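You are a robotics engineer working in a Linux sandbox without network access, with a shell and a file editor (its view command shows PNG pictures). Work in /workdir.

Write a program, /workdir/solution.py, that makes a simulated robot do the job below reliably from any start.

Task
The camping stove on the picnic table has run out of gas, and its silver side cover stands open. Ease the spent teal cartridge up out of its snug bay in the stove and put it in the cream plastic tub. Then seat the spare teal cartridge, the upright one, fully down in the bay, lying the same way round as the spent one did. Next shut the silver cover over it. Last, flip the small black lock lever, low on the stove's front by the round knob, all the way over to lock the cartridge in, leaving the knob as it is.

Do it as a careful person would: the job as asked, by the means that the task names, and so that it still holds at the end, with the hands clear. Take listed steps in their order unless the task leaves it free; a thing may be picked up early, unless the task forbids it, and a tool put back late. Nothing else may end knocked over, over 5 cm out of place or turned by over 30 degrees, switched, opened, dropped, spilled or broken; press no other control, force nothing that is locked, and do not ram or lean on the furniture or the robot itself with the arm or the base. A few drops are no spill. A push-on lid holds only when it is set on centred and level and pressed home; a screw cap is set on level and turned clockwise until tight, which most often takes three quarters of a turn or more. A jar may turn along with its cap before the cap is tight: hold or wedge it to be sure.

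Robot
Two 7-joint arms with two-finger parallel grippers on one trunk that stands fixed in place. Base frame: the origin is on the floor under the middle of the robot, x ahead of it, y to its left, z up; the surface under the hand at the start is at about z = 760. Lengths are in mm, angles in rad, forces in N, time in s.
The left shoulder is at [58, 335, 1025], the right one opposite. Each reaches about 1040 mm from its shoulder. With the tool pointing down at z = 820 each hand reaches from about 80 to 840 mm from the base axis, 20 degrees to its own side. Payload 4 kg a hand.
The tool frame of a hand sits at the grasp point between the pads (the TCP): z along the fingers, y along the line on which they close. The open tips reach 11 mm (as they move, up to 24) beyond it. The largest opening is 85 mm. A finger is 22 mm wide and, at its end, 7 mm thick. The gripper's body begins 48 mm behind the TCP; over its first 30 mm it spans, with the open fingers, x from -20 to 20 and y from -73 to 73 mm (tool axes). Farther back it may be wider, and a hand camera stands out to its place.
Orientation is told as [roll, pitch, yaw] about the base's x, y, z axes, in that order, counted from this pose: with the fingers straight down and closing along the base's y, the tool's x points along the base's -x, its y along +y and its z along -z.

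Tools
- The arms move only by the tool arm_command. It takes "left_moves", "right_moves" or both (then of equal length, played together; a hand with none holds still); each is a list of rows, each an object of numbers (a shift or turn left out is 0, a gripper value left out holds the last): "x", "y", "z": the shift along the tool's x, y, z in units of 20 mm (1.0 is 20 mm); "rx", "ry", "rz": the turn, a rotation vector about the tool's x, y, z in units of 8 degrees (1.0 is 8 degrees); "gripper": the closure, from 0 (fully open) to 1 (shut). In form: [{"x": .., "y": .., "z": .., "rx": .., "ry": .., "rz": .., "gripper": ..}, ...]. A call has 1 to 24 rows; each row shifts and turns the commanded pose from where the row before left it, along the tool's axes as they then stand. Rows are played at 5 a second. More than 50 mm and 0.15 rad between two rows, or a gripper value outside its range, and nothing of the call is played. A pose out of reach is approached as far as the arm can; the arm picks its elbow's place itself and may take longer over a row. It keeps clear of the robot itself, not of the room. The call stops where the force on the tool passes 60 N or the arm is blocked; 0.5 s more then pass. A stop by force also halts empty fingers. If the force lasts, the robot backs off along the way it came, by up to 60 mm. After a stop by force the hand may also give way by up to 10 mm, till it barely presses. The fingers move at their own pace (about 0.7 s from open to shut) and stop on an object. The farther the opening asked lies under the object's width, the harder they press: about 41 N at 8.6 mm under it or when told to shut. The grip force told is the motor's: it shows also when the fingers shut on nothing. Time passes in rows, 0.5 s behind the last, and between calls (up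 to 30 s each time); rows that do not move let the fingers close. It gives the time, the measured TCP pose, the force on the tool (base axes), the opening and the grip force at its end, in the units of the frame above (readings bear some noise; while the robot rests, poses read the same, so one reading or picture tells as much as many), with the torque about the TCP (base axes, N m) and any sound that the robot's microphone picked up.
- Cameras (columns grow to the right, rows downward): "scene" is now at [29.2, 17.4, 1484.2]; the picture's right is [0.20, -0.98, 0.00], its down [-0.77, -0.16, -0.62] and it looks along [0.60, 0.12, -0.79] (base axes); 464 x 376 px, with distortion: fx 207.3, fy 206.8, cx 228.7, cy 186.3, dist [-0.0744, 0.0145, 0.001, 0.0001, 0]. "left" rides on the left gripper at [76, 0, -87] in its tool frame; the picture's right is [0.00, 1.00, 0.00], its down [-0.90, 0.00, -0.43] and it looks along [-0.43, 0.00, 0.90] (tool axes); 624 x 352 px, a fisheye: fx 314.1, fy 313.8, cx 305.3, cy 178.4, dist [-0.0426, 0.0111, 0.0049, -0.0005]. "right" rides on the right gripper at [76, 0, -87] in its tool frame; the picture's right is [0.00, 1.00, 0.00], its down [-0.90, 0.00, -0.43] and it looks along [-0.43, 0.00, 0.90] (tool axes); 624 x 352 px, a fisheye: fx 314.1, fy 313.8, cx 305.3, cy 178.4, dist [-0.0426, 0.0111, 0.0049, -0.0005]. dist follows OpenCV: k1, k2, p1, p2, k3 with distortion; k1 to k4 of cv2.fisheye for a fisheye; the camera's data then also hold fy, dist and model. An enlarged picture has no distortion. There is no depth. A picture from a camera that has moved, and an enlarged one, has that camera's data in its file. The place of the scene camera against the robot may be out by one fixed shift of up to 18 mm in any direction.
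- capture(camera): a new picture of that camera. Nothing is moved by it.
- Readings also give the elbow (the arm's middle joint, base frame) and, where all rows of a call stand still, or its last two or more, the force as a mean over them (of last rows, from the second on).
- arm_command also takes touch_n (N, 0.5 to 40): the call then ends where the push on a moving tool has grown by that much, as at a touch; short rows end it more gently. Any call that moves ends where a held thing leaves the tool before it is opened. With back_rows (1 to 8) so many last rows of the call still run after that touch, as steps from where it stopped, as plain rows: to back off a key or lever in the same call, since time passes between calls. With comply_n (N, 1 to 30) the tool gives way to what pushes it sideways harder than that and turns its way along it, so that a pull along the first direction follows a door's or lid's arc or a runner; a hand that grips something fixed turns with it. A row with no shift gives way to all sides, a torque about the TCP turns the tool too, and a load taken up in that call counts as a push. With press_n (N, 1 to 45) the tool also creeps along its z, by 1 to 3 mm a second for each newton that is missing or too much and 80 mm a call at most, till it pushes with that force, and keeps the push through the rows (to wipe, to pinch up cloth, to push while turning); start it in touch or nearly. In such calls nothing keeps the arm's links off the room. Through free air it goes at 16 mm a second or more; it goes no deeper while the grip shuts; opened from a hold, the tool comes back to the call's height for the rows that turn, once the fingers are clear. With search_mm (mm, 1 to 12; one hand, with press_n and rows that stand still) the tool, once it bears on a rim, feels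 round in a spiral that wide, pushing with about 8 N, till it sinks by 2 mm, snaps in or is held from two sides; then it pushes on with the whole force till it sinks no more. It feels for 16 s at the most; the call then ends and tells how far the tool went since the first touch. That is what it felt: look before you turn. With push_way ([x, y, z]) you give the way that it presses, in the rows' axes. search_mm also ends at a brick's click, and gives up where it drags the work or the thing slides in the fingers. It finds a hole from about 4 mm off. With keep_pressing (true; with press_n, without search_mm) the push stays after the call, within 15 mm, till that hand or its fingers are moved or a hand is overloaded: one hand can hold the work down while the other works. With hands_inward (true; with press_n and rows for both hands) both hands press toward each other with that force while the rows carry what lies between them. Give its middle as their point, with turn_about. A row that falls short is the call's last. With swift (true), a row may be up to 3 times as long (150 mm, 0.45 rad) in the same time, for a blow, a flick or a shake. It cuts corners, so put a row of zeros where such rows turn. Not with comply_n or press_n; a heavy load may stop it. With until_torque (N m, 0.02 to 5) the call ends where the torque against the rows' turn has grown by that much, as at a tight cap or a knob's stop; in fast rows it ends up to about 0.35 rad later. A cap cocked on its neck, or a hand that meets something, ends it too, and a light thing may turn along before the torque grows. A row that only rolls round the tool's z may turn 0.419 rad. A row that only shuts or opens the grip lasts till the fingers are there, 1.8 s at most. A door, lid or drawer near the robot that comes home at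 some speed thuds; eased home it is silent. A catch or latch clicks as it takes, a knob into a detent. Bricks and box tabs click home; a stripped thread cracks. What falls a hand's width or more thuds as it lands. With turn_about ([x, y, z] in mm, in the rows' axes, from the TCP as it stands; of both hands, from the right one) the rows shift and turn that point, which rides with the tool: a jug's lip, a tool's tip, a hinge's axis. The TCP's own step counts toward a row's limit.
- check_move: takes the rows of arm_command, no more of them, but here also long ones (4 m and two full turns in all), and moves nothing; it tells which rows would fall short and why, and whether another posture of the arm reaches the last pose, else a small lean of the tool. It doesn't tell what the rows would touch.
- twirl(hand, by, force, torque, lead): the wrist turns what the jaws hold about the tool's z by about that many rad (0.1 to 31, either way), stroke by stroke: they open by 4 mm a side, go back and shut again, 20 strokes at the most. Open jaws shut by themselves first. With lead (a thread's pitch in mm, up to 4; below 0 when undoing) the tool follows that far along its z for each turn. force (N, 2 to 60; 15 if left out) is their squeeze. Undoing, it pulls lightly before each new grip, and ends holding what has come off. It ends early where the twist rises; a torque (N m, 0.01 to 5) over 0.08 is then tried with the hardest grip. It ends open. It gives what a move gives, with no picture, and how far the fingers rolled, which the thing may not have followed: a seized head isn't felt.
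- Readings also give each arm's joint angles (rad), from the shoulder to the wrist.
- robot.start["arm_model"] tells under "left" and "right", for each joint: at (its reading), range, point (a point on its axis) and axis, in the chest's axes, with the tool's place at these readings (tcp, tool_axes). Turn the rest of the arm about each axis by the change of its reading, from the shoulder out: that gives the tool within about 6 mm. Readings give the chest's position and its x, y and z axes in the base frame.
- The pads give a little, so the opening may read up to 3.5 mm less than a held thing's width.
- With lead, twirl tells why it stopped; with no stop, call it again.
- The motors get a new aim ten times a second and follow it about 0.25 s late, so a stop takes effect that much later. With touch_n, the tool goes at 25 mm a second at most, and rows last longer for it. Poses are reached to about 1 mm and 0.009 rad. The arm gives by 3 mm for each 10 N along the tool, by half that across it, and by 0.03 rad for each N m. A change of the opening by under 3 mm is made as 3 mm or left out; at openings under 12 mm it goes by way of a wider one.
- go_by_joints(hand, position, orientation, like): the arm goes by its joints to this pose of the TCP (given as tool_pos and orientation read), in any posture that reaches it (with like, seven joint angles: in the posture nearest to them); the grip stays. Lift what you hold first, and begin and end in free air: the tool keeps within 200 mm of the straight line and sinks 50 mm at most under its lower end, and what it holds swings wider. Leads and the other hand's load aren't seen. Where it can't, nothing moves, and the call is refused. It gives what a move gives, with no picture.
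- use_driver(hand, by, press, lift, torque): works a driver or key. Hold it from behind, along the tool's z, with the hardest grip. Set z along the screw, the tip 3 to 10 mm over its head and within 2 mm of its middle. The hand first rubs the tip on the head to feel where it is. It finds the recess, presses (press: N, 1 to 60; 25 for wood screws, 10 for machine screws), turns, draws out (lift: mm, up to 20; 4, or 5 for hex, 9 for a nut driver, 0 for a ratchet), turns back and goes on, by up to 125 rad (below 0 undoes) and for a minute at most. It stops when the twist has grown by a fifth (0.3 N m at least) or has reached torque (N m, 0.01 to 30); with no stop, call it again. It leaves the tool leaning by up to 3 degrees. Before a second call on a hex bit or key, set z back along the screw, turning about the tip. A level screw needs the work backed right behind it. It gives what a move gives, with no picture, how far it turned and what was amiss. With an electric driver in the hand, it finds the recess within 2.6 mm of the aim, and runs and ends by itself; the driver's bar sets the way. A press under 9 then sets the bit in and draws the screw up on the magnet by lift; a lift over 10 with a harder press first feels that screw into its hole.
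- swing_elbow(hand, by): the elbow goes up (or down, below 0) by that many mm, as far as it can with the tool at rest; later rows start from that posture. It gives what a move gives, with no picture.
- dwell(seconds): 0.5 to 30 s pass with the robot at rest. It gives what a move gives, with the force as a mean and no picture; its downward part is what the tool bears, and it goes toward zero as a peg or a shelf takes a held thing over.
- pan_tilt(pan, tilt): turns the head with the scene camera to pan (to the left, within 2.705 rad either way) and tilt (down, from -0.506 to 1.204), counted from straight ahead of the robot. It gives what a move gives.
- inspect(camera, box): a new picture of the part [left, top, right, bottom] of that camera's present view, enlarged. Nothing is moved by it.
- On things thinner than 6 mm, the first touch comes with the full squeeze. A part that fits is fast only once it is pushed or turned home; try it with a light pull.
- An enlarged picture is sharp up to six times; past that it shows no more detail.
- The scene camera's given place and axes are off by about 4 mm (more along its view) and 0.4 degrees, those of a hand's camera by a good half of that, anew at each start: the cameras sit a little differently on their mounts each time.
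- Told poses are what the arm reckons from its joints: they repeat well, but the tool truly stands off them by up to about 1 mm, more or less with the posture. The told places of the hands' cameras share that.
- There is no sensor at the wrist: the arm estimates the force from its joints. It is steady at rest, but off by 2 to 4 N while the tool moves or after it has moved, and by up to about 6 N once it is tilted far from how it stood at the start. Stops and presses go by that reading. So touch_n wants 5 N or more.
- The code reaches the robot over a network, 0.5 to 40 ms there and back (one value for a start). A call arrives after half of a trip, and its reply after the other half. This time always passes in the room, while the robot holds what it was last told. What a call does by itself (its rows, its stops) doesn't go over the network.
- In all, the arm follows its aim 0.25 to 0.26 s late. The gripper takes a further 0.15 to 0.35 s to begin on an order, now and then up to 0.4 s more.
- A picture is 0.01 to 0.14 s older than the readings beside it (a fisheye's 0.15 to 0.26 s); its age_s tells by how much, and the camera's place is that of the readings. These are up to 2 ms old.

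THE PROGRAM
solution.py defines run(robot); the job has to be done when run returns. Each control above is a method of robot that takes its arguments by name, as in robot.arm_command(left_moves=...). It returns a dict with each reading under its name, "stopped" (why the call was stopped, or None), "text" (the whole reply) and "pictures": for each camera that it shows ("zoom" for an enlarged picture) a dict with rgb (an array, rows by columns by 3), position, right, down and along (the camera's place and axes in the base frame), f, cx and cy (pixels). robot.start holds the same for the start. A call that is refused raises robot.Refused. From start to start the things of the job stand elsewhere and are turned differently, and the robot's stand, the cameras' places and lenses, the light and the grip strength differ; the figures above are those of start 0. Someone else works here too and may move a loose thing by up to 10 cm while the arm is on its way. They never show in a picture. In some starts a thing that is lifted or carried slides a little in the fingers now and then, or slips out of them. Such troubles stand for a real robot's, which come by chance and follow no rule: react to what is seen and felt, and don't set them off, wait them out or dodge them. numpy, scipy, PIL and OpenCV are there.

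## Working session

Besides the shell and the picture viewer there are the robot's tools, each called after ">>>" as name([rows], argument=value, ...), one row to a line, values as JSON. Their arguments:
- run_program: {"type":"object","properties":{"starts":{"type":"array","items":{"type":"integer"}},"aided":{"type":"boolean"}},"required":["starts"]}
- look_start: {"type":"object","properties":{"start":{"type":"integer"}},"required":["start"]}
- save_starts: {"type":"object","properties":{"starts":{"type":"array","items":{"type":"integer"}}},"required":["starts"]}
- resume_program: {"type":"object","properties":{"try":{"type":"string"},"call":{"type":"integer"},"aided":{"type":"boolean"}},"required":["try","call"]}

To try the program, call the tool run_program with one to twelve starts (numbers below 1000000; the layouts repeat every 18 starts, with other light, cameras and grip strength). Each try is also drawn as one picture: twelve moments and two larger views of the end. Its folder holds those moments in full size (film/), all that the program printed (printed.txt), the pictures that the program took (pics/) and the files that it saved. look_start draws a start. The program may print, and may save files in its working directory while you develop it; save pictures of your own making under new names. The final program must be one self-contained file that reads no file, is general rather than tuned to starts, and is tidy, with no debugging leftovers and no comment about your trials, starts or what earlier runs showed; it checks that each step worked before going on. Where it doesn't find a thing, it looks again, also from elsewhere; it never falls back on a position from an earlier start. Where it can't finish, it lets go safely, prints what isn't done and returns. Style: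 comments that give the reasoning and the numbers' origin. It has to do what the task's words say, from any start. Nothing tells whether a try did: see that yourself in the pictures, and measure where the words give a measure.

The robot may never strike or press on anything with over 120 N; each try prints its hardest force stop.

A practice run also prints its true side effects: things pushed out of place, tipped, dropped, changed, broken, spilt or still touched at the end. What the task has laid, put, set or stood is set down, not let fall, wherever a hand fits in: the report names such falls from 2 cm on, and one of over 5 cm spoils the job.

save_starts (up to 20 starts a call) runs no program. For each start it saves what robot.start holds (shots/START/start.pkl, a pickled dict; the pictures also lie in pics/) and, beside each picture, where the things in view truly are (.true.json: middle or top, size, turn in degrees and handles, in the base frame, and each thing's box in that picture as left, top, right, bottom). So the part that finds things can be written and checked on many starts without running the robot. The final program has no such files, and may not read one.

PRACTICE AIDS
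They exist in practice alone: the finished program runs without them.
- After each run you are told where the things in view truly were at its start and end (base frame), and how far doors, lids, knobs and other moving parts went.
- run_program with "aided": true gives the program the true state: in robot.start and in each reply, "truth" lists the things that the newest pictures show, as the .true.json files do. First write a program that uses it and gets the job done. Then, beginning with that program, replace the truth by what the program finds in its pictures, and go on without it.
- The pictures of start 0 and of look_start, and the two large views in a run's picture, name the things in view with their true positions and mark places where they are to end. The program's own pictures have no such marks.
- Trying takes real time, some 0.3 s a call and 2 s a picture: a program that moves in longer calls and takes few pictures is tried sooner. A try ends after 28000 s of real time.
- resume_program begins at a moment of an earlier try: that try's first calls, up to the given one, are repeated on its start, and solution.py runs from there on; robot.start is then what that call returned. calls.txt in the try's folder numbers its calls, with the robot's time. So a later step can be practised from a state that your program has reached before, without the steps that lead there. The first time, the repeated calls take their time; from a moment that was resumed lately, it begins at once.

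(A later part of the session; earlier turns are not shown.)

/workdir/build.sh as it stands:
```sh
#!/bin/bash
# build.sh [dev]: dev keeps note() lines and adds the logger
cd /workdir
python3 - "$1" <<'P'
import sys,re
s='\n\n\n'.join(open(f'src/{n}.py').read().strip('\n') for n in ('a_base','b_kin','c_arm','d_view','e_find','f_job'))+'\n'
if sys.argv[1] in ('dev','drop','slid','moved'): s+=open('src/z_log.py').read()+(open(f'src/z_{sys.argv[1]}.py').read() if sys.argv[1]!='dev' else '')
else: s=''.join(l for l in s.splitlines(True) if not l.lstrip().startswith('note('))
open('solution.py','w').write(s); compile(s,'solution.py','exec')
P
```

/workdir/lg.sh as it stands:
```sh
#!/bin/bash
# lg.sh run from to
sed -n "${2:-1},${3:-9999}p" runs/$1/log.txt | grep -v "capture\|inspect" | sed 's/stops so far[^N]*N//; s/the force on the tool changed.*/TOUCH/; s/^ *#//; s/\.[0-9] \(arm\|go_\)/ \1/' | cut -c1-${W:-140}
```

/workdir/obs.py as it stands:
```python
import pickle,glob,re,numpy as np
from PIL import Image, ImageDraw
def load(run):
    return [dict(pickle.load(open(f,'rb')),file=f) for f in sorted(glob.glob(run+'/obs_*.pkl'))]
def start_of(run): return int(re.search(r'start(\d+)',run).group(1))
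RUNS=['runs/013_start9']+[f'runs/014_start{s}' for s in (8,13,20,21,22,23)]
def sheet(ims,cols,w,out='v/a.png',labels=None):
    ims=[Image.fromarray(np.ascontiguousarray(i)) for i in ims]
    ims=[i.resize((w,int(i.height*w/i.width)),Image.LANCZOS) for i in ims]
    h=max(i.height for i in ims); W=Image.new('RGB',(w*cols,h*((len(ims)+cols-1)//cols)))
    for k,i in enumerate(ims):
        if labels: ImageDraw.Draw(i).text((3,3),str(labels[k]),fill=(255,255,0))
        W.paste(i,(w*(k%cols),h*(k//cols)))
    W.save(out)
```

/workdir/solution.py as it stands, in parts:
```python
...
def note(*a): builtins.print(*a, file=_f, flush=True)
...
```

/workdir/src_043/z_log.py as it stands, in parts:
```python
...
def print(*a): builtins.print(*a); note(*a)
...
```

```bash
cd /workdir; for s in 152 116 3; do n=$(wc -l < runs/049_start$s/log.txt); W=120 ./lg.sh 049_start$s $((n-19)) $((n-3)) | grep -v "TRUE\|go_"; grep -c thud runs/049_start$s/log.txt; done
```

```text
stove [-0.02 -0.01  0.02] 0.86 141
122 226 arm r 405.5 48.0 1009.7 o 0 0 -1 F -0.7 2.0 -0.6 gap 0.0 32
124 229 arm r 276.8 89.1 844.7 o -7 -10 1 F 0.1 2.8 2.4 gap 0.0 33
125 235 arm r 276.9 88.3 820.0 o -7 -10 1 F -1.4 0.9 6.8 gap 0.0 33
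click_home 0 2.7 0
126 236 arm r 276.4 88.3 817.5 o -7 -10 1 F -1.5 2.2 6.7 gap 0.0 33 heard: click
click_home 3 0.2 1
127 237 arm r 276.4 88.3 817.3 o -7 -10 1 F -2.3 0.4 12.3 gap 0.0 32
click_home 6 0.0 1
128 238 arm r 276.9 87.9 846.7 o -7 -10 1 F 0.0 1.5 -1.4 gap 0.0 33
129 240 arm r 262.0 97.4 924.8 o -7 -10 1 F -0.5 3.8 -0.2 gap 0.0 33
130 241 arm r 262.2 97.3 924.4 o -7 -10 1 F 0.0 3.6 0.2 gap 84.7 0
131 243 arm r 248.8 107.9 1002.6 o -7 -10 1 F 0.5 0.2 -1.5 gap 84.7 0
0
stove [-0.    0.   -0.04] 0.88 141
122 226 arm r 406.3 47.4 1010.1 o 0 0 0 F -0.9 -0.3 0.0 gap 0.0 19
124 230 arm r 276.4 89.4 846.2 o -7 -10 1 F -0.8 0.3 0.4 gap 0.0 20
125 236 arm r 276.6 88.7 820.1 o -7 -10 1 F -3.4 2.5 3.9 gap 0.0 17
click_home 0 2.8 0
126 237 arm r 276.4 88.5 817.1 o -7 -10 1 F -4.2 1.9 3.3 gap 0.0 16 heard: click
click_home 3 -0.2 1
127 238 arm r 276.4 88.5 817.0 o -7 -10 1 F -4.8 0.6 8.5 gap 0.0 16
click_home 6 -0.3 1
128 239 arm r 277.0 87.9 847.4 o -7 -10 1 F -3.0 2.3 -0.5 gap 0.0 19
129 240 arm r 261.4 97.2 924.9 o -7 -10 1 F -1.6 0.3 0.3 gap 0.0 19
130 242 arm r 261.5 97.3 925.0 o -7 -10 1 F -1.6 0.3 0.1 gap 84.7 0
131 244 arm r 247.4 108.1 1003.4 o -7 -10 1 F -1.6 0.8 -1.6 gap 84.7 0
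0
116 213 arm r 405.1 -189.1 1010.4 o 0 0 -1 F 0.7 -0.3 -0.2 gap 85.1 0
stove [ 0.15 -0.02  0.  ] 0.85 141
119 216 arm r 405.1 -189.1 1010.4 o 0 0 -1 F 0.7 -0.3 -0.1 gap 0.0 17
121 220 arm r 277.2 -149.0 844.7 o -7 -10 1 F 0.5 -0.2 0.9 gap 0.0 17
122 225 arm r 276.2 -149.2 819.6 o -7 -10 1 F 0.2 -0.3 4.3 gap 0.0 18
click_home 0 2.3 0
123 226 arm r 276.3 -149.3 816.9 o -7 -10 1 F -2.0 0.1 5.0 gap 0.0 17 heard: click
click_home 3 -0.4 1
124 228 arm r 276.2 -149.3 816.7 o -7 -10 1 F -1.0 0.8 14.6 gap 0.0 17
click_home 6 -0.6 1
125 229 arm r 276.8 -149.5 846.1 o -7 -10 1 F 0.5 0.5 -0.5 gap 0.0 17
126 230 arm r 263.4 -140.5 924.4 o -7 -10 1 F -0.6 -0.3 -1.7 gap 0.0 18
127 232 arm r 263.3 -140.4 924.5 o -7 -10 1 F -0.7 -0.4 -1.8 gap 85.1 0
0
```

```bash
cd /workdir; ./build.sh final; cp solution.py sol_050.py; md5sum solution.py; grep -c "note(" solution.py; diff sol_043.py solution.py
```

```text
f56e1a17dd65b3d648d8bfc4bdd1ea42  solution.py
0
212a213
>         self.clicks = 0   # how many the microphone has picked up during this arm's moves
223a225
>         self.clicks += any(line.startswith("heard") and "click" in line for line in reply["text"].splitlines())
568c570
< LEVER_END = np.array([-175.0, 38.5, 793.4])  # on the lever's end when it is down at its stop
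---
> LEVER_END = np.array([-175.0, 37.5, 793.4])  # on the lever's end when it is down at its stop
1379a1382,1394
>     def click_home(self, tip, axes, stroke):
>         """Press such a part only lightly, to one step past the click of its catch. True if it has clicked."""
>         right = self.right
>         right.move(*self.tip_pose(tip + stroke, axes), speed=80)
>         before = right.clicks
>         for depth in range(0, 15, 3):  # each step beyond the stop adds about 5 N
>             clicked = right.clicks > before
>             right.move(*self.tip_pose(tip - depth * UP, axes), speed=6, touch=15)
>             if clicked or right.stopped:
>                 break
>         right.move(*self.tip_pose(tip + stroke, axes), speed=80)
>         return right.clicks > before
> 
1444c1459,1460
<         if not self.press(LEVER_END, axes, 28 * UP):
---
>         # Under load the arm gives sideways too, so a firm press may slide off the narrow lever; it comes second.
>         if not any(push(LEVER_END, axes, 28 * UP) for push in (self.click_home, self.press)):
```

>>> run_program(starts=[160,161,162,163,164,165,166,167,168,169,170,171])

```text
start 160: the program ran to its end; ended at 231 s after 127 calls; force stops 0; side effects: none; picture: runs/050_start160/film.png
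truly, at the start (base frame, mm): butane cartridge middle [554.0, -13.0, 809.0], turned -90.0 degrees; mixing tub middle [549.0, 407.0, 823.0], turned 38.0 degrees; butane cartridge middle [744.0, 434.0, 851.0], turned 173.0 degrees; cartridge cover middle [558.0, -97.0, 847.0], turned to 115.0 degrees (shut 0.0, open 115.0); cartridge lock lever middle [389.0, 31.0, 802.0], turned to 0.0 degrees (shut 0.0, open 50.0); stove knob middle [394.0, -15.0, 816.0], turned to 0.0 degrees (shut 0.0, open 160.0); butane stove middle [543.0, 112.0, 807.0], turned -90.0 degrees
truly, at the end (base frame, mm): butane cartridge middle [546.0, 409.0, 855.0], turned -11.0 degrees; mixing tub middle [549.0, 407.0, 823.0], turned 38.0 degrees; butane cartridge middle [537.0, -14.0, 809.0], turned 90.0 degrees; cartridge cover middle [558.0, -7.0, 846.0], turned to -0.0 degrees (shut 0.0, open 115.0); cartridge lock lever middle [389.0, 31.0, 790.0], turned to 50.0 degrees (shut 0.0, open 50.0)
truly, parts that move: cartridge cover turns from 0 (shut) to 115 (open) degrees: 115 at the start, -0 to 115 on the way, -0 at the end; cartridge lock lever turns from 0 (shut) to 50 (open) degrees: 0 at the start, 0 to 50 on the way, 50 at the end; stove knob turns from 0 (shut) to 160 (open) degrees: 0 at the start, 0 to 0 on the way, 0 at the end; cartridge clamp slides from 0 (shut) to 43 (open) mm: 0 at the start, 0 to 43 on the way, 43 at the end
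Done.

start 161: the program ran to its end; ended at 230 s after 128 calls; force stops 0; side effects: none; picture: runs/050_start161/film.png
truly, at the start (base frame, mm): butane cartridge middle [504.0, -74.0, 809.0], turned -90.0 degrees; mixing tub middle [548.0, 490.0, 823.0], turned -95.0 degrees; butane cartridge middle [736.0, 369.0, 851.0], turned 95.0 degrees; cartridge bay top [507.0, -69.0, 776.0], turned -90.0 degrees; cartridge cover middle [508.0, -158.0, 847.0], turned to 115.0 degrees (shut 0.0, open 115.0); cartridge lock lever middle [339.0, -30.0, 802.0], turned to 0.0 degrees (shut 0.0, open 50.0); stove knob middle [344.0, -76.0, 816.0], turned to 0.0 degrees (shut 0.0, open 160.0); butane stove middle [493.0, 51.0, 807.0], turned -90.0 degrees; cartridge clamp middle [622.0, -69.0, 816.0], slid to 0.0 (shut 0.0, open 43.0); pot lid middle [775.0, 152.0, 927.0], turned -135.0 degrees
truly, at the end (base frame, mm): butane cartridge middle [545.0, 489.0, 855.0], turned 3.0 degrees; mixing tub middle [548.0, 490.0, 823.0], turned -95.0 degrees; butane cartridge middle [486.0, -70.0, 809.0], turned -90.0 degrees; cartridge cover middle [507.0, -68.0, 846.0], turned to -0.0 degrees (shut 0.0, open 115.0); cartridge lock lever middle [339.0, -29.0, 790.0], turned to 50.0 degrees (shut 0.0, open 50.0)
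truly, parts that move: cartridge cover turns from 0 (shut) to 115 (open) degrees: 115 at the start, -0 to 115 on the way, -0 at the end; cartridge lock lever turns from 0 (shut) to 50 (open) degrees: 0 at the start, 0 to 50 on the way, 50 at the end; stove knob turns from 0 (shut) to 160 (open) degrees: 0 at the start, 0 to 0 on the way, 0 at the end; cartridge clamp slides from 0 (shut) to 43 (open) mm: 0 at the start, 0 to 43 on the way, 43 at the end
Done.

start 162: the program ran to its end; ended at 236 s after 129 calls; force stops 0; side effects: none; picture: runs/050_start162/film.png
truly, at the start (base frame, mm): butane cartridge middle [554.0, -49.0, 809.0], turned -90.0 degrees; mixing tub middle [573.0, 467.0, 823.0], turned 89.0 degrees; butane cartridge middle [770.0, 422.0, 851.0], turned -70.0 degrees; cartridge bay top [557.0, -44.0, 776.0], turned -90.0 degrees; cartridge cover middle [558.0, -133.0, 847.0], turned to 115.0 degrees (shut 0.0, open 115.0); cartridge lock lever middle [389.0, -5.0, 802.0], turned to 0.0 degrees (shut 0.0, open 50.0); stove knob middle [394.0, -51.0, 816.0], turned to 0.0 degrees (shut 0.0, open 160.0); cartridge clamp middle [672.0, -44.0, 816.0], slid to 0.0 (shut 0.0, open 43.0); butane stove middle [543.0, 76.0, 807.0], turned -90.0 degrees
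truly, at the end (base frame, mm): butane cartridge middle [571.0, 466.0, 855.0], turned 3.0 degrees; mixing tub middle [573.0, 467.0, 823.0], turned 89.0 degrees; butane cartridge middle [536.0, -45.0, 809.0], turned 90.0 degrees; cartridge cover middle [558.0, -43.0, 846.0], turned to -0.0 degrees (shut 0.0, open 115.0); cartridge lock lever middle [389.0, -5.0, 790.0], turned to 50.0 degrees (shut 0.0, open 50.0)
truly, parts that move: cartridge cover turns from 0 (shut) to 115 (open) degrees: 115 at the start, -0 to 115 on the way, -0 at the end; cartridge lock lever turns from 0 (shut) to 50 (open) degrees: 0 at the start, 0 to 50 on the way, 50 at the end; stove knob turns from 0 (shut) to 160 (open) degrees: 0 at the start, 0 to 0 on the way, 0 at the end; cartridge clamp slides from 0 (shut) to 43 (open) mm: 0 at the start, 0 to 43 on the way, 43 at the end
Done.

start 163: the program ran to its end; ended at 236 s after 126 calls; force stops 0; side effects: none; picture: runs/050_start163/film.png
truly, at the start (base frame, mm): butane cartridge middle [504.0, -141.0, 809.0], turned -90.0 degrees; mixing tub middle [446.0, 455.0, 823.0], turned -119.0 degrees; butane cartridge middle [692.0, 353.0, 851.0], turned -128.0 degrees; cartridge bay top [507.0, -136.0, 776.0], turned -90.0 degrees; cartridge cover middle [508.0, -225.0, 847.0], turned to 115.0 degrees (shut 0.0, open 115.0); cartridge lock lever middle [339.0, -97.0, 802.0], turned to 0.0 degrees (shut 0.0, open 50.0); stove knob middle [344.0, -143.0, 816.0], turned to 0.0 degrees (shut 0.0, open 160.0); butane stove middle [493.0, -16.0, 807.0], turned -90.0 degrees; cartridge clamp middle [622.0, -136.0, 816.0], slid to 0.0 (shut 0.0, open 43.0); pot lid middle [775.0, 85.0, 927.0], turned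 -135.0 degrees
truly, at the end (base frame, mm): butane cartridge middle [447.0, 459.0, 855.0], turned -11.0 degrees; mixing tub middle [446.0, 455.0, 823.0], turned -119.0 degrees; butane cartridge middle [487.0, -135.0, 809.0], turned 90.0 degrees; cartridge cover middle [508.0, -135.0, 846.0], turned to -0.0 degrees (shut 0.0, open 115.0); cartridge lock lever middle [339.0, -97.0, 790.0], turned to 50.0 degrees (shut 0.0, open 50.0)
truly, parts that move: cartridge cover turns from 0 (shut) to 115 (open) degrees: 115 at the start, -0 to 115 on the way, -0 at the end; cartridge lock lever turns from 0 (shut) to 50 (open) degrees: 0 at the start, 0 to 50 on the way, 50 at the end; stove knob turns from 0 (shut) to 160 (open) degrees: 0 at the start, 0 to 0 on the way, 0 at the end; cartridge clamp slides from 0 (shut) to 43 (open) mm: 0 at the start, 0 to 43 on the way, 43 at the end
Done.

start 164: the program ran to its end; ended at 232 s after 127 calls; force stops 0; side effects: none; picture: runs/050_start164/film.png
truly, at the start (base frame, mm): butane cartridge middle [519.0, -191.0, 809.0], turned -90.0 degrees; mixing tub middle [553.0, 364.0, 823.0], turned 125.0 degrees; butane cartridge middle [748.0, 236.0, 851.0], turned 99.0 degrees; cartridge bay top [522.0, -186.0, 776.0], turned -90.0 degrees; cartridge cover middle [523.0, -275.0, 847.0], turned to 115.0 degrees (shut 0.0, open 115.0); cartridge lock lever middle [354.0, -147.0, 802.0], turned to 0.0 degrees (shut 0.0, open 50.0); stove knob middle [359.0, -193.0, 816.0], turned to 0.0 degrees (shut 0.0, open 160.0); butane stove middle [508.0, -66.0, 807.0], turned -90.0 degrees; cartridge clamp middle [637.0, -186.0, 816.0], slid to 0.0 (shut 0.0, open 43.0); pot lid middle [790.0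, 35.0, 927.0], turned -135.0 degrees
truly, at the end (base frame, mm): butane cartridge middle [556.0, 369.0, 855.0], turned -11.0 degrees; mixing tub middle [553.0, 364.0, 823.0], turned 125.0 degrees; butane cartridge middle [502.0, -181.0, 809.0], turned -90.0 degrees; cartridge cover middle [523.0, -185.0, 846.0], turned to -0.0 degrees (shut 0.0, open 115.0); cartridge lock lever middle [354.0, -147.0, 790.0], turned to 50.0 degrees (shut 0.0, open 50.0)
truly, parts that move: cartridge cover turns from 0 (shut) to 115 (open) degrees: 115 at the start, -0 to 115 on the way, -0 at the end; cartridge lock lever turns from 0 (shut) to 50 (open) degrees: 0 at the start, 0 to 50 on the way, 50 at the end; stove knob turns from 0 (shut) to 160 (open) degrees: 0 at the start, 0 to 0 on the way, 0 at the end; cartridge clamp slides from 0 (shut) to 43 (open) mm: 0 at the start, 0 to 43 on the way, 43 at the end
Done.

start 165: the program ran to its end; ended at 253 s after 144 calls; force stops 0; side effects: none; picture: runs/050_start165/film.png
truly, at the start (base frame, mm): butane cartridge middle [454.0, -194.0, 809.0], turned -90.0 degrees; mixing tub middle [500.0, 493.0, 823.0], turned -138.0 degrees; butane cartridge middle [670.0, 304.0, 851.0], turned -38.0 degrees; cartridge bay top [457.0, -189.0, 776.0], turned -90.0 degrees; cartridge cover middle [458.0, -278.0, 847.0], turned to 115.0 degrees (shut 0.0, open 115.0); cartridge lock lever middle [289.0, -150.0, 802.0], turned to 0.0 degrees (shut 0.0, open 50.0); stove knob middle [294.0, -196.0, 816.0], turned to 0.0 degrees (shut 0.0, open 160.0); cartridge clamp middle [572.0, -189.0, 816.0], slid to 0.0 (shut 0.0, open 43.0); butane stove middle [443.0, -69.0, 807.0], turned -90.0 degrees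; pot lid middle [725.0, 32.0, 927.0], turned -135.0 degrees
truly, at the end (base frame, mm): butane cartridge middle [499.0, 493.0, 855.0], turned -12.0 degrees; mixing tub middle [500.0, 493.0, 823.0], turned -138.0 degrees; butane cartridge middle [437.0, -188.0, 809.0], turned -90.0 degrees; cartridge bay top [457.0, -189.0, 776.0], turned -90.0 degrees; cartridge cover middle [458.0, -188.0, 846.0], turned to -0.0 degrees (shut 0.0, open 115.0); cartridge lock lever middle [289.0, -150.0, 790.0], turned to 50.0 degrees (shut 0.0, open 50.0)
truly, parts that move: cartridge cover turns from 0 (shut) to 115 (open) degrees: 115 at the start, -0 to 115 on the way, -0 at the end; cartridge lock lever turns from 0 (shut) to 50 (open) degrees: 0 at the start, 0 to 50 on the way, 50 at the end; stove knob turns from 0 (shut) to 160 (open) degrees: 0 at the start, 0 to 0 on the way, 0 at the end; cartridge clamp slides from 0 (shut) to 43 (open) mm: 0 at the start, 0 to 43 on the way, 43 at the end
Setback: the cartridge slipped out of the left hand.
Done.

start 166: the program ran to its end; ended at 227 s after 126 calls; force stops 0; side effects: none; picture: runs/050_start166/film.png
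truly, at the start (base frame, mm): butane cartridge middle [554.0, -127.0, 809.0], turned -90.0 degrees; mixing tub middle [543.0, 408.0, 823.0], turned -110.0 degrees; butane cartridge middle [749.0, 302.0, 851.0], turned 18.0 degrees; cartridge cover middle [558.0, -211.0, 847.0], turned to 115.0 degrees (shut 0.0, open 115.0); cartridge lock lever middle [389.0, -83.0, 802.0], turned to 0.0 degrees (shut 0.0, open 50.0); stove knob middle [394.0, -129.0, 816.0], turned to 0.0 degrees (shut 0.0, open 160.0); cartridge clamp middle [672.0, -122.0, 816.0], slid to 0.0 (shut 0.0, open 43.0); butane stove middle [543.0, -2.0, 807.0], turned -90.0 degrees
truly, at the end (base frame, mm): butane cartridge middle [539.0, 406.0, 855.0], turned -12.0 degrees; mixing tub middle [543.0, 408.0, 823.0], turned -110.0 degrees; butane cartridge middle [537.0, -121.0, 809.0], turned -90.0 degrees; cartridge cover middle [558.0, -121.0, 846.0], turned to -0.0 degrees (shut 0.0, open 115.0); cartridge lock lever middle [389.0, -83.0, 790.0], turned to 50.0 degrees (shut 0.0, open 50.0)
truly, parts that move: cartridge cover turns from 0 (shut) to 115 (open) degrees: 115 at the start, -0 to 115 on the way, -0 at the end; cartridge lock lever turns from 0 (shut) to 50 (open) degrees: 0 at the start, 0 to 50 on the way, 50 at the end; stove knob turns from 0 (shut) to 160 (open) degrees: 0 at the start, 0 to 0 on the way, 0 at the end; cartridge clamp slides from 0 (shut) to 43 (open) mm: 0 at the start, 0 to 43 on the way, 43 at the end
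Done.

start 167: the program ran to its end; ended at 235 s after 130 calls; force stops 0; side effects: none; picture: runs/050_start167/film.png
truly, at the start (base frame, mm): butane cartridge middle [504.0, -122.0, 809.0], turned -90.0 degrees; mixing tub middle [492.0, 395.0, 823.0], turned -6.0 degrees; butane cartridge middle [712.0, 370.0, 851.0], turned -10.0 degrees; cartridge bay top [507.0, -117.0, 776.0], turned -90.0 degrees; cartridge cover middle [508.0, -206.0, 847.0], turned to 115.0 degrees (shut 0.0, open 115.0); cartridge lock lever middle [339.0, -78.0, 802.0], turned to 0.0 degrees (shut 0.0, open 50.0); stove knob middle [344.0, -124.0, 816.0], turned to 0.0 degrees (shut 0.0, open 160.0); butane stove middle [493.0, 3.0, 807.0], turned -90.0 degrees; pot lid middle [775.0, 104.0, 927.0], turned -135.0 degrees; cartridge clamp middle [622.0, -117.0, 816.0], slid to 0.0 (shut 0.0, open 43.0)
truly, at the end (base frame, mm): butane cartridge middle [490.0, 394.0, 855.0], turned -27.0 degrees; mixing tub middle [492.0, 395.0, 823.0], turned -6.0 degrees; butane cartridge middle [487.0, -119.0, 809.0], turned -90.0 degrees; cartridge cover middle [508.0, -116.0, 846.0], turned to -0.0 degrees (shut 0.0, open 115.0); cartridge lock lever middle [339.0, -78.0, 790.0], turned to 50.0 degrees (shut 0.0, open 50.0)
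truly, parts that move: cartridge cover turns from 0 (shut) to 115 (open) degrees: 115 at the start, -0 to 115 on the way, -0 at the end; cartridge lock lever turns from 0 (shut) to 50 (open) degrees: 0 at the start, 0 to 50 on the way, 50 at the end; stove knob turns from 0 (shut) to 160 (open) degrees: 0 at the start, 0 to 0 on the way, 0 at the end; cartridge clamp slides from 0 (shut) to 43 (open) mm: 0 at the start, 0 to 43 on the way, 43 at the end
Done.

start 168: the program ran to its end; ended at 231 s after 127 calls; force stops 0; side effects: none; picture: runs/050_start168/film.png
truly, at the start (base frame, mm): butane cartridge middle [504.0, -127.0, 809.0], turned -90.0 degrees; mixing tub middle [433.0, 353.0, 823.0], turned 52.0 degrees; butane cartridge middle [702.0, 325.0, 851.0], turned 94.0 degrees; cartridge bay top [507.0, -122.0, 776.0], turned -90.0 degrees; cartridge cover middle [508.0, -211.0, 847.0], turned to 115.0 degrees (shut 0.0, open 115.0); cartridge lock lever middle [339.0, -83.0, 802.0], turned to 0.0 degrees (shut 0.0, open 50.0); stove knob middle [344.0, -129.0, 816.0], turned to 0.0 degrees (shut 0.0, open 160.0); butane stove middle [493.0, -2.0, 807.0], turned -90.0 degrees; cartridge clamp middle [622.0, -122.0, 816.0], slid to 0.0 (shut 0.0, open 43.0); pot lid middle [775.0, 99.0, 927.0], turned -135.0 degrees
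truly, at the end (base frame, mm): butane cartridge middle [433.0, 355.0, 855.0], turned -26.0 degrees; mixing tub middle [433.0, 353.0, 823.0], turned 52.0 degrees; butane cartridge middle [487.0, -123.0, 809.0], turned -90.0 degrees; cartridge cover middle [508.0, -121.0, 846.0], turned to -0.0 degrees (shut 0.0, open 115.0); cartridge lock lever middle [339.0, -83.0, 790.0], turned to 50.0 degrees (shut 0.0, open 50.0)
truly, parts that move: cartridge cover turns from 0 (shut) to 115 (open) degrees: 115 at the start, -0 to 115 on the way, -0 at the end; cartridge lock lever turns from 0 (shut) to 50 (open) degrees: 0 at the start, 0 to 50 on the way, 50 at the end; stove knob turns from 0 (shut) to 160 (open) degrees: 0 at the start, 0 to 0 on the way, 0 at the end; cartridge clamp slides from 0 (shut) to 43 (open) mm: 0 at the start, 0 to 43 on the way, 43 at the end
Done.

start 169: the program ran to its end; ended at 272 s after 148 calls; force stops 0; side effects: none; picture: runs/050_start169/film.png
truly, at the start (base frame, mm): butane cartridge middle [504.0, -53.0, 809.0], turned -90.0 degrees; mixing tub middle [458.0, 379.0, 823.0], turned 123.0 degrees; butane cartridge middle [720.0, 418.0, 851.0], turned -70.0 degrees; cartridge bay top [507.0, -48.0, 776.0], turned -90.0 degrees; cartridge cover middle [508.0, -137.0, 847.0], turned to 115.0 degrees (shut 0.0, open 115.0); cartridge lock lever middle [339.0, -9.0, 802.0], turned to 0.0 degrees (shut 0.0, open 50.0); stove knob middle [344.0, -55.0, 816.0], turned to 0.0 degrees (shut 0.0, open 160.0); butane stove middle [493.0, 72.0, 807.0], turned -90.0 degrees; pot lid middle [775.0, 173.0, 927.0], turned -135.0 degrees; camp pot middle [775.0, 173.0, 835.0], turned -45.0 degrees; cartridge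 clamp middle [622.0, -48.0, 816.0], slid to 0.0 (shut 0.0, open 43.0)
truly, at the end (base frame, mm): butane cartridge middle [461.0, 384.0, 855.0], turned -27.0 degrees; mixing tub middle [458.0, 379.0, 823.0], turned 123.0 degrees; butane cartridge middle [486.0, -48.0, 809.0], turned 90.0 degrees; cartridge cover middle [507.0, -47.0, 846.0], turned to -0.0 degrees (shut 0.0, open 115.0); cartridge lock lever middle [339.0, -9.0, 790.0], turned to 50.0 degrees (shut 0.0, open 50.0)
truly, parts that move: cartridge cover turns from 0 (shut) to 115 (open) degrees: 115 at the start, -0 to 115 on the way, -0 at the end; cartridge lock lever turns from 0 (shut) to 50 (open) degrees: 0 at the start, 0 to 50 on the way, 50 at the end; stove knob turns from 0 (shut) to 160 (open) degrees: 0 at the start, 0 to 0 on the way, 0 at the end; cartridge clamp slides from 0 (shut) to 43 (open) mm: 0 at the start, 0 to 43 on the way, 43 at the end
Setback: the cartridge slipped out of the right hand.
Done.

start 170: the program ran to its end; ended at 255 s after 132 calls; force stops 0; side effects: none; picture: runs/050_start170/film.png
truly, at the start (base frame, mm): butane cartridge middle [454.0, 42.0, 809.0], turned -90.0 degrees; mixing tub middle [400.0, 588.0, 823.0], turned -22.0 degrees; butane cartridge middle [670.0, 513.0, 851.0], turned -70.0 degrees; cartridge bay top [457.0, 47.0, 776.0], turned -90.0 degrees; cartridge cover middle [458.0, -42.0, 847.0], turned to 115.0 degrees (shut 0.0, open 115.0); cartridge lock lever middle [289.0, 86.0, 802.0], turned to 0.0 degrees (shut 0.0, open 50.0); stove knob middle [294.0, 40.0, 816.0], turned to 0.0 degrees (shut 0.0, open 160.0); cartridge clamp middle [572.0, 47.0, 816.0], slid to 0.0 (shut 0.0, open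 43.0); butane stove middle [443.0, 167.0, 807.0], turned -90.0 degrees; pot lid middle [725.0, 268.0, 927.0], turned -135.0 degrees
truly, at the end (base frame, mm): butane cartridge middle [397.0, 587.0, 855.0], turned 172.0 degrees; mixing tub middle [400.0, 588.0, 823.0], turned -22.0 degrees; butane cartridge middle [436.0, 48.0, 809.0], turned 90.0 degrees; cartridge cover middle [458.0, 48.0, 846.0], turned to -0.0 degrees (shut 0.0, open 115.0); cartridge lock lever middle [289.0, 86.0, 790.0], turned to 50.0 degrees (shut 0.0, open 50.0)
truly, parts that move: cartridge cover turns from 0 (shut) to 115 (open) degrees: 115 at the start, -0 to 115 on the way, -0 at the end; cartridge lock lever turns from 0 (shut) to 50 (open) degrees: 0 at the start, 0 to 50 on the way, 50 at the end; stove knob turns from 0 (shut) to 160 (open) degrees: 0 at the start, 0 to 0 on the way, 0 at the end; cartridge clamp slides from 0 (shut) to 43 (open) mm: 0 at the start, 0 to 43 on the way, 43 at the end
Done.

start 171: the program ran to its end; ended at 247 s after 129 calls; force stops 0; side effects: none; picture: runs/050_start171/film.png
truly, at the start (base frame, mm): butane cartridge middle [572.0, -191.0, 809.0], turned -90.0 degrees; mixing tub middle [625.0, 498.0, 823.0], turned 52.0 degrees; butane cartridge middle [767.0, 310.0, 851.0], turned 65.0 degrees; cartridge bay top [575.0, -186.0, 776.0], turned -90.0 degrees; cartridge cover middle [576.0, -275.0, 847.0], turned to 115.0 degrees (shut 0.0, open 115.0); cartridge lock lever middle [407.0, -147.0, 802.0], turned to 0.0 degrees (shut 0.0, open 50.0); stove knob middle [412.0, -193.0, 816.0], turned to 0.0 degrees (shut 0.0, open 160.0); butane stove middle [561.0, -66.0, 807.0], turned -90.0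 degrees; cartridge clamp middle [690.0, -186.0, 816.0], slid to 0.0 (shut 0.0, open 43.0)
truly, at the end (base frame, mm): butane cartridge middle [625.0, 499.0, 855.0], turned 18.0 degrees; mixing tub middle [625.0, 498.0, 823.0], turned 52.0 degrees; butane cartridge middle [555.0, -187.0, 809.0], turned -90.0 degrees; cartridge cover middle [576.0, -185.0, 846.0], turned to -0.0 degrees (shut 0.0, open 115.0); cartridge lock lever middle [407.0, -147.0, 790.0], turned to 50.0 degrees (shut 0.0, open 50.0)
truly, parts that move: cartridge cover turns from 0 (shut) to 115 (open) degrees: 115 at the start, -0 to 115 on the way, -0 at the end; cartridge lock lever turns from 0 (shut) to 50 (open) degrees: 0 at the start, 0 to 50 on the way, 50 at the end; stove knob turns from 0 (shut) to 160 (open) degrees: 0 at the start, 0 to 0 on the way, 0 at the end; cartridge clamp slides from 0 (shut) to 43 (open) mm: 0 at the start, 0 to 43 on the way, 43 at the end
Done.
```

```bash
cd /workdir; python3 - <<'P'
import glob,numpy as np
from PIL import Image
from obs import sheet
ims=[];lab=[]
for s in (165,169):
    fs=sorted(glob.glob(f'runs/050_start{s}/pics/0*_right.png')+glob.glob(f'runs/050_start{s}/pics/1*_right.png')+glob.glob(f'runs/050_start{s}/pics/*_left.png'))
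    print(s,[f.split('/')[-1][:-4] for f in fs])
# last open-bay view of every start
for s in range(160,172):
    fs=sorted(glob.glob(f'runs/050_start{s}/pics/*_right.png'))
    f=fs[-3]; ims.append(np.array(Image.open(f).convert('RGB'))[:,110:500]); lab.append(f'{s} {f.split("/")[-1]}')
f=sorted(glob.glob('runs/050_start160/pics/*_right.png'))[3]
ims.insert(0,np.array(Image.open(f).convert('RGB'))[:,110:500]); lab.insert(0,'160 SPENT '+f.split('/')[-1])
sheet(ims,5,290,'v/b.png',lab)
P
```

```text
165 ['000_left', '000_right', '009_right', '013_right', '018_right', '021_right', '064_left', '068_left', '083_left', '087_left', '096_right', '102_right', '104_right', '107_right', '110_right', '114_right', '125_right', '137_right', '157_right', '160_right']
169 ['000_left', '000_right', '009_right', '013_right', '018_right', '021_right', '044_right', '090_left', '094_left', '103_right', '109_right', '111_right', '114_right', '116_right', '121_right', '132_right', '144_right', '163_right', '166_right']
```

View /workdir/v/b.png

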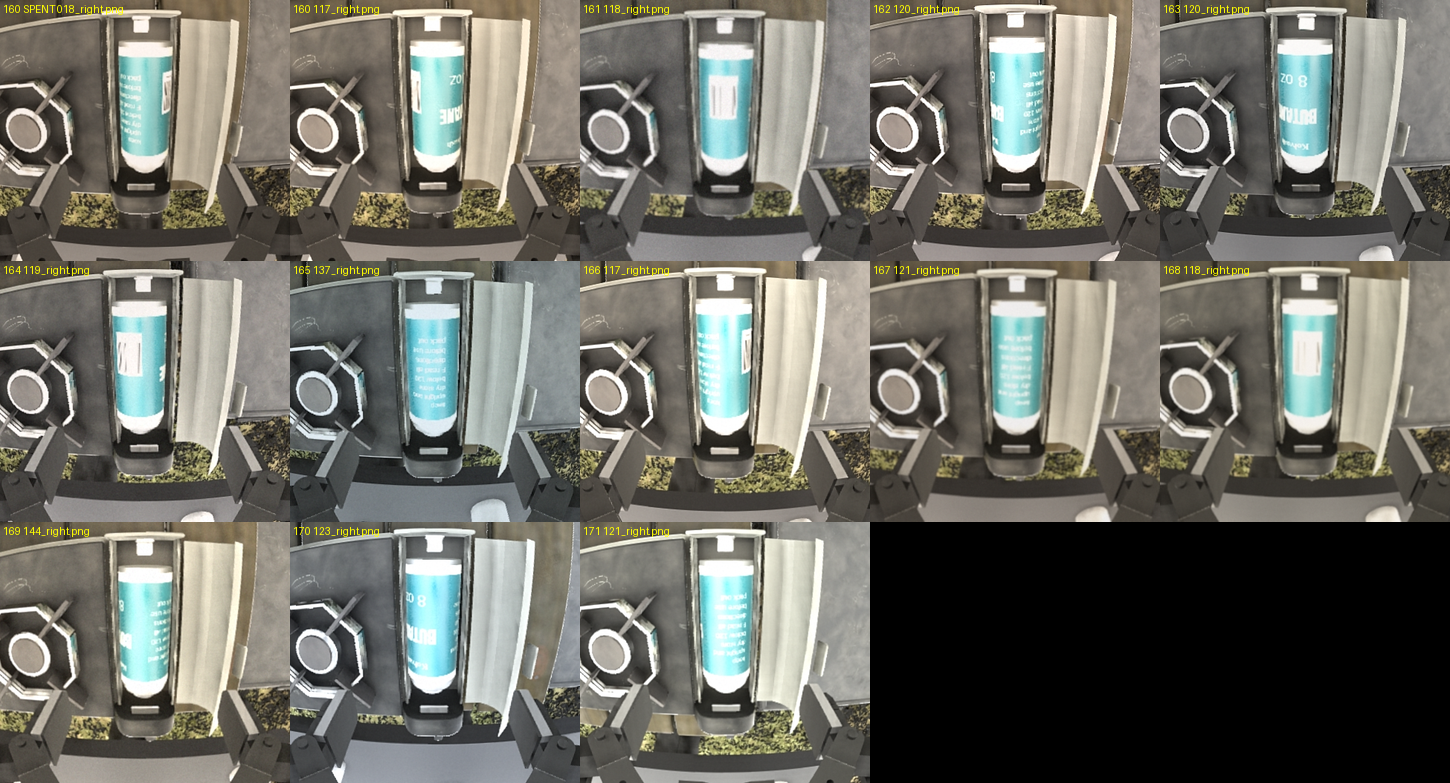

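View /workdir/runs/050_start165/film.png

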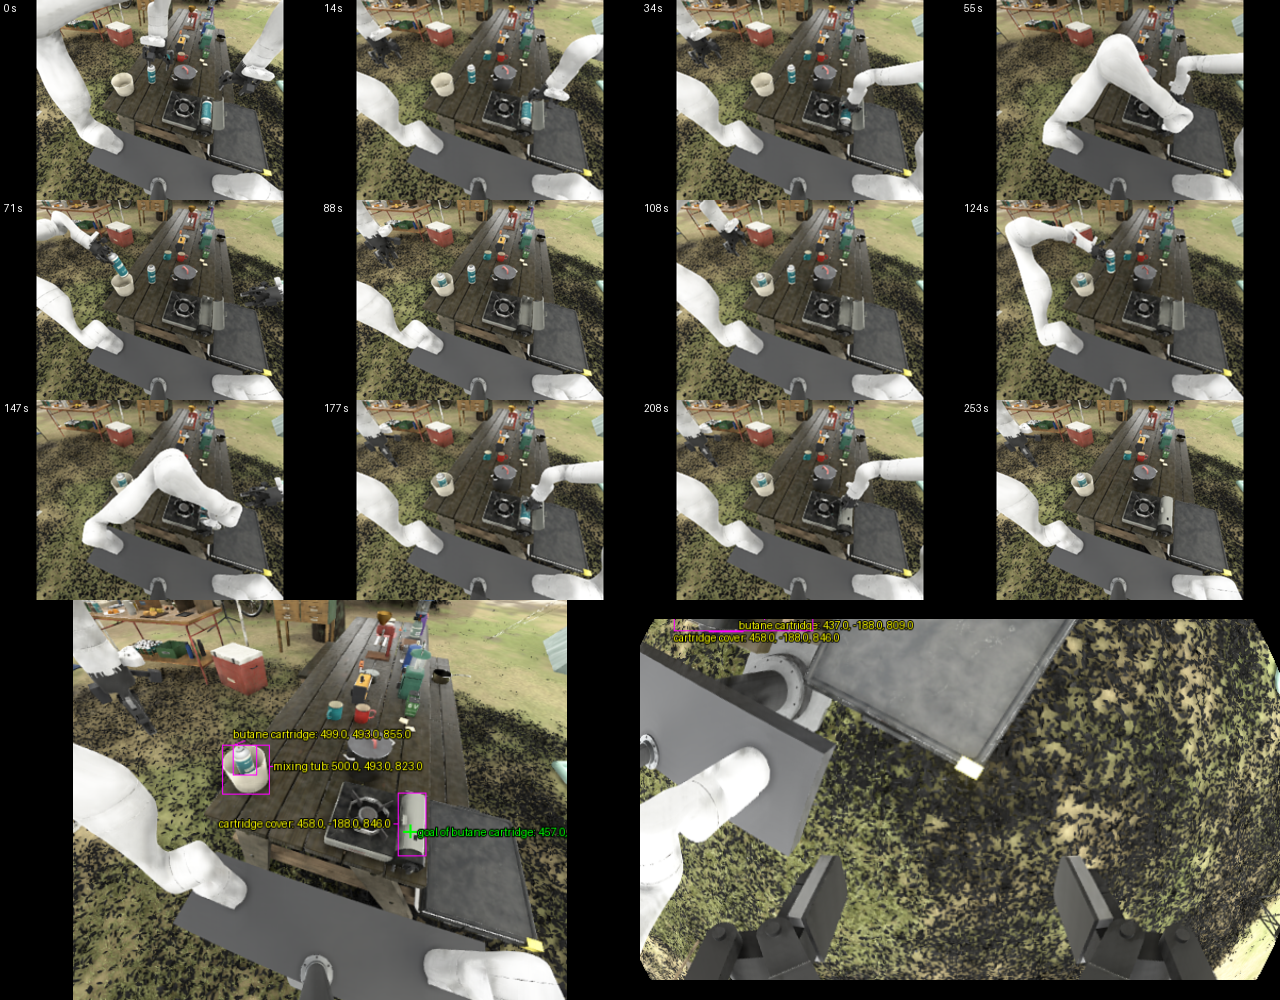

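```bash
cd /workdir; python3 - <<'P'
import numpy as np
from PIL import Image
from obs import sheet
fs=['runs/050_start169/pics/021_right.png','runs/050_start169/pics/044_right.png','runs/050_start165/pics/068_left.png','runs/050_start165/pics/087_left.png']
sheet([np.array(Image.open(f).convert('RGB')) for f in fs],2,500,'v/b.png',[f[9:] for f in fs])
P
md5sum solution.py sol_050.py
```

```text
f56e1a17dd65b3d648d8bfc4bdd1ea42  solution.py
f56e1a17dd65b3d648d8bfc4bdd1ea42  sol_050.py
```

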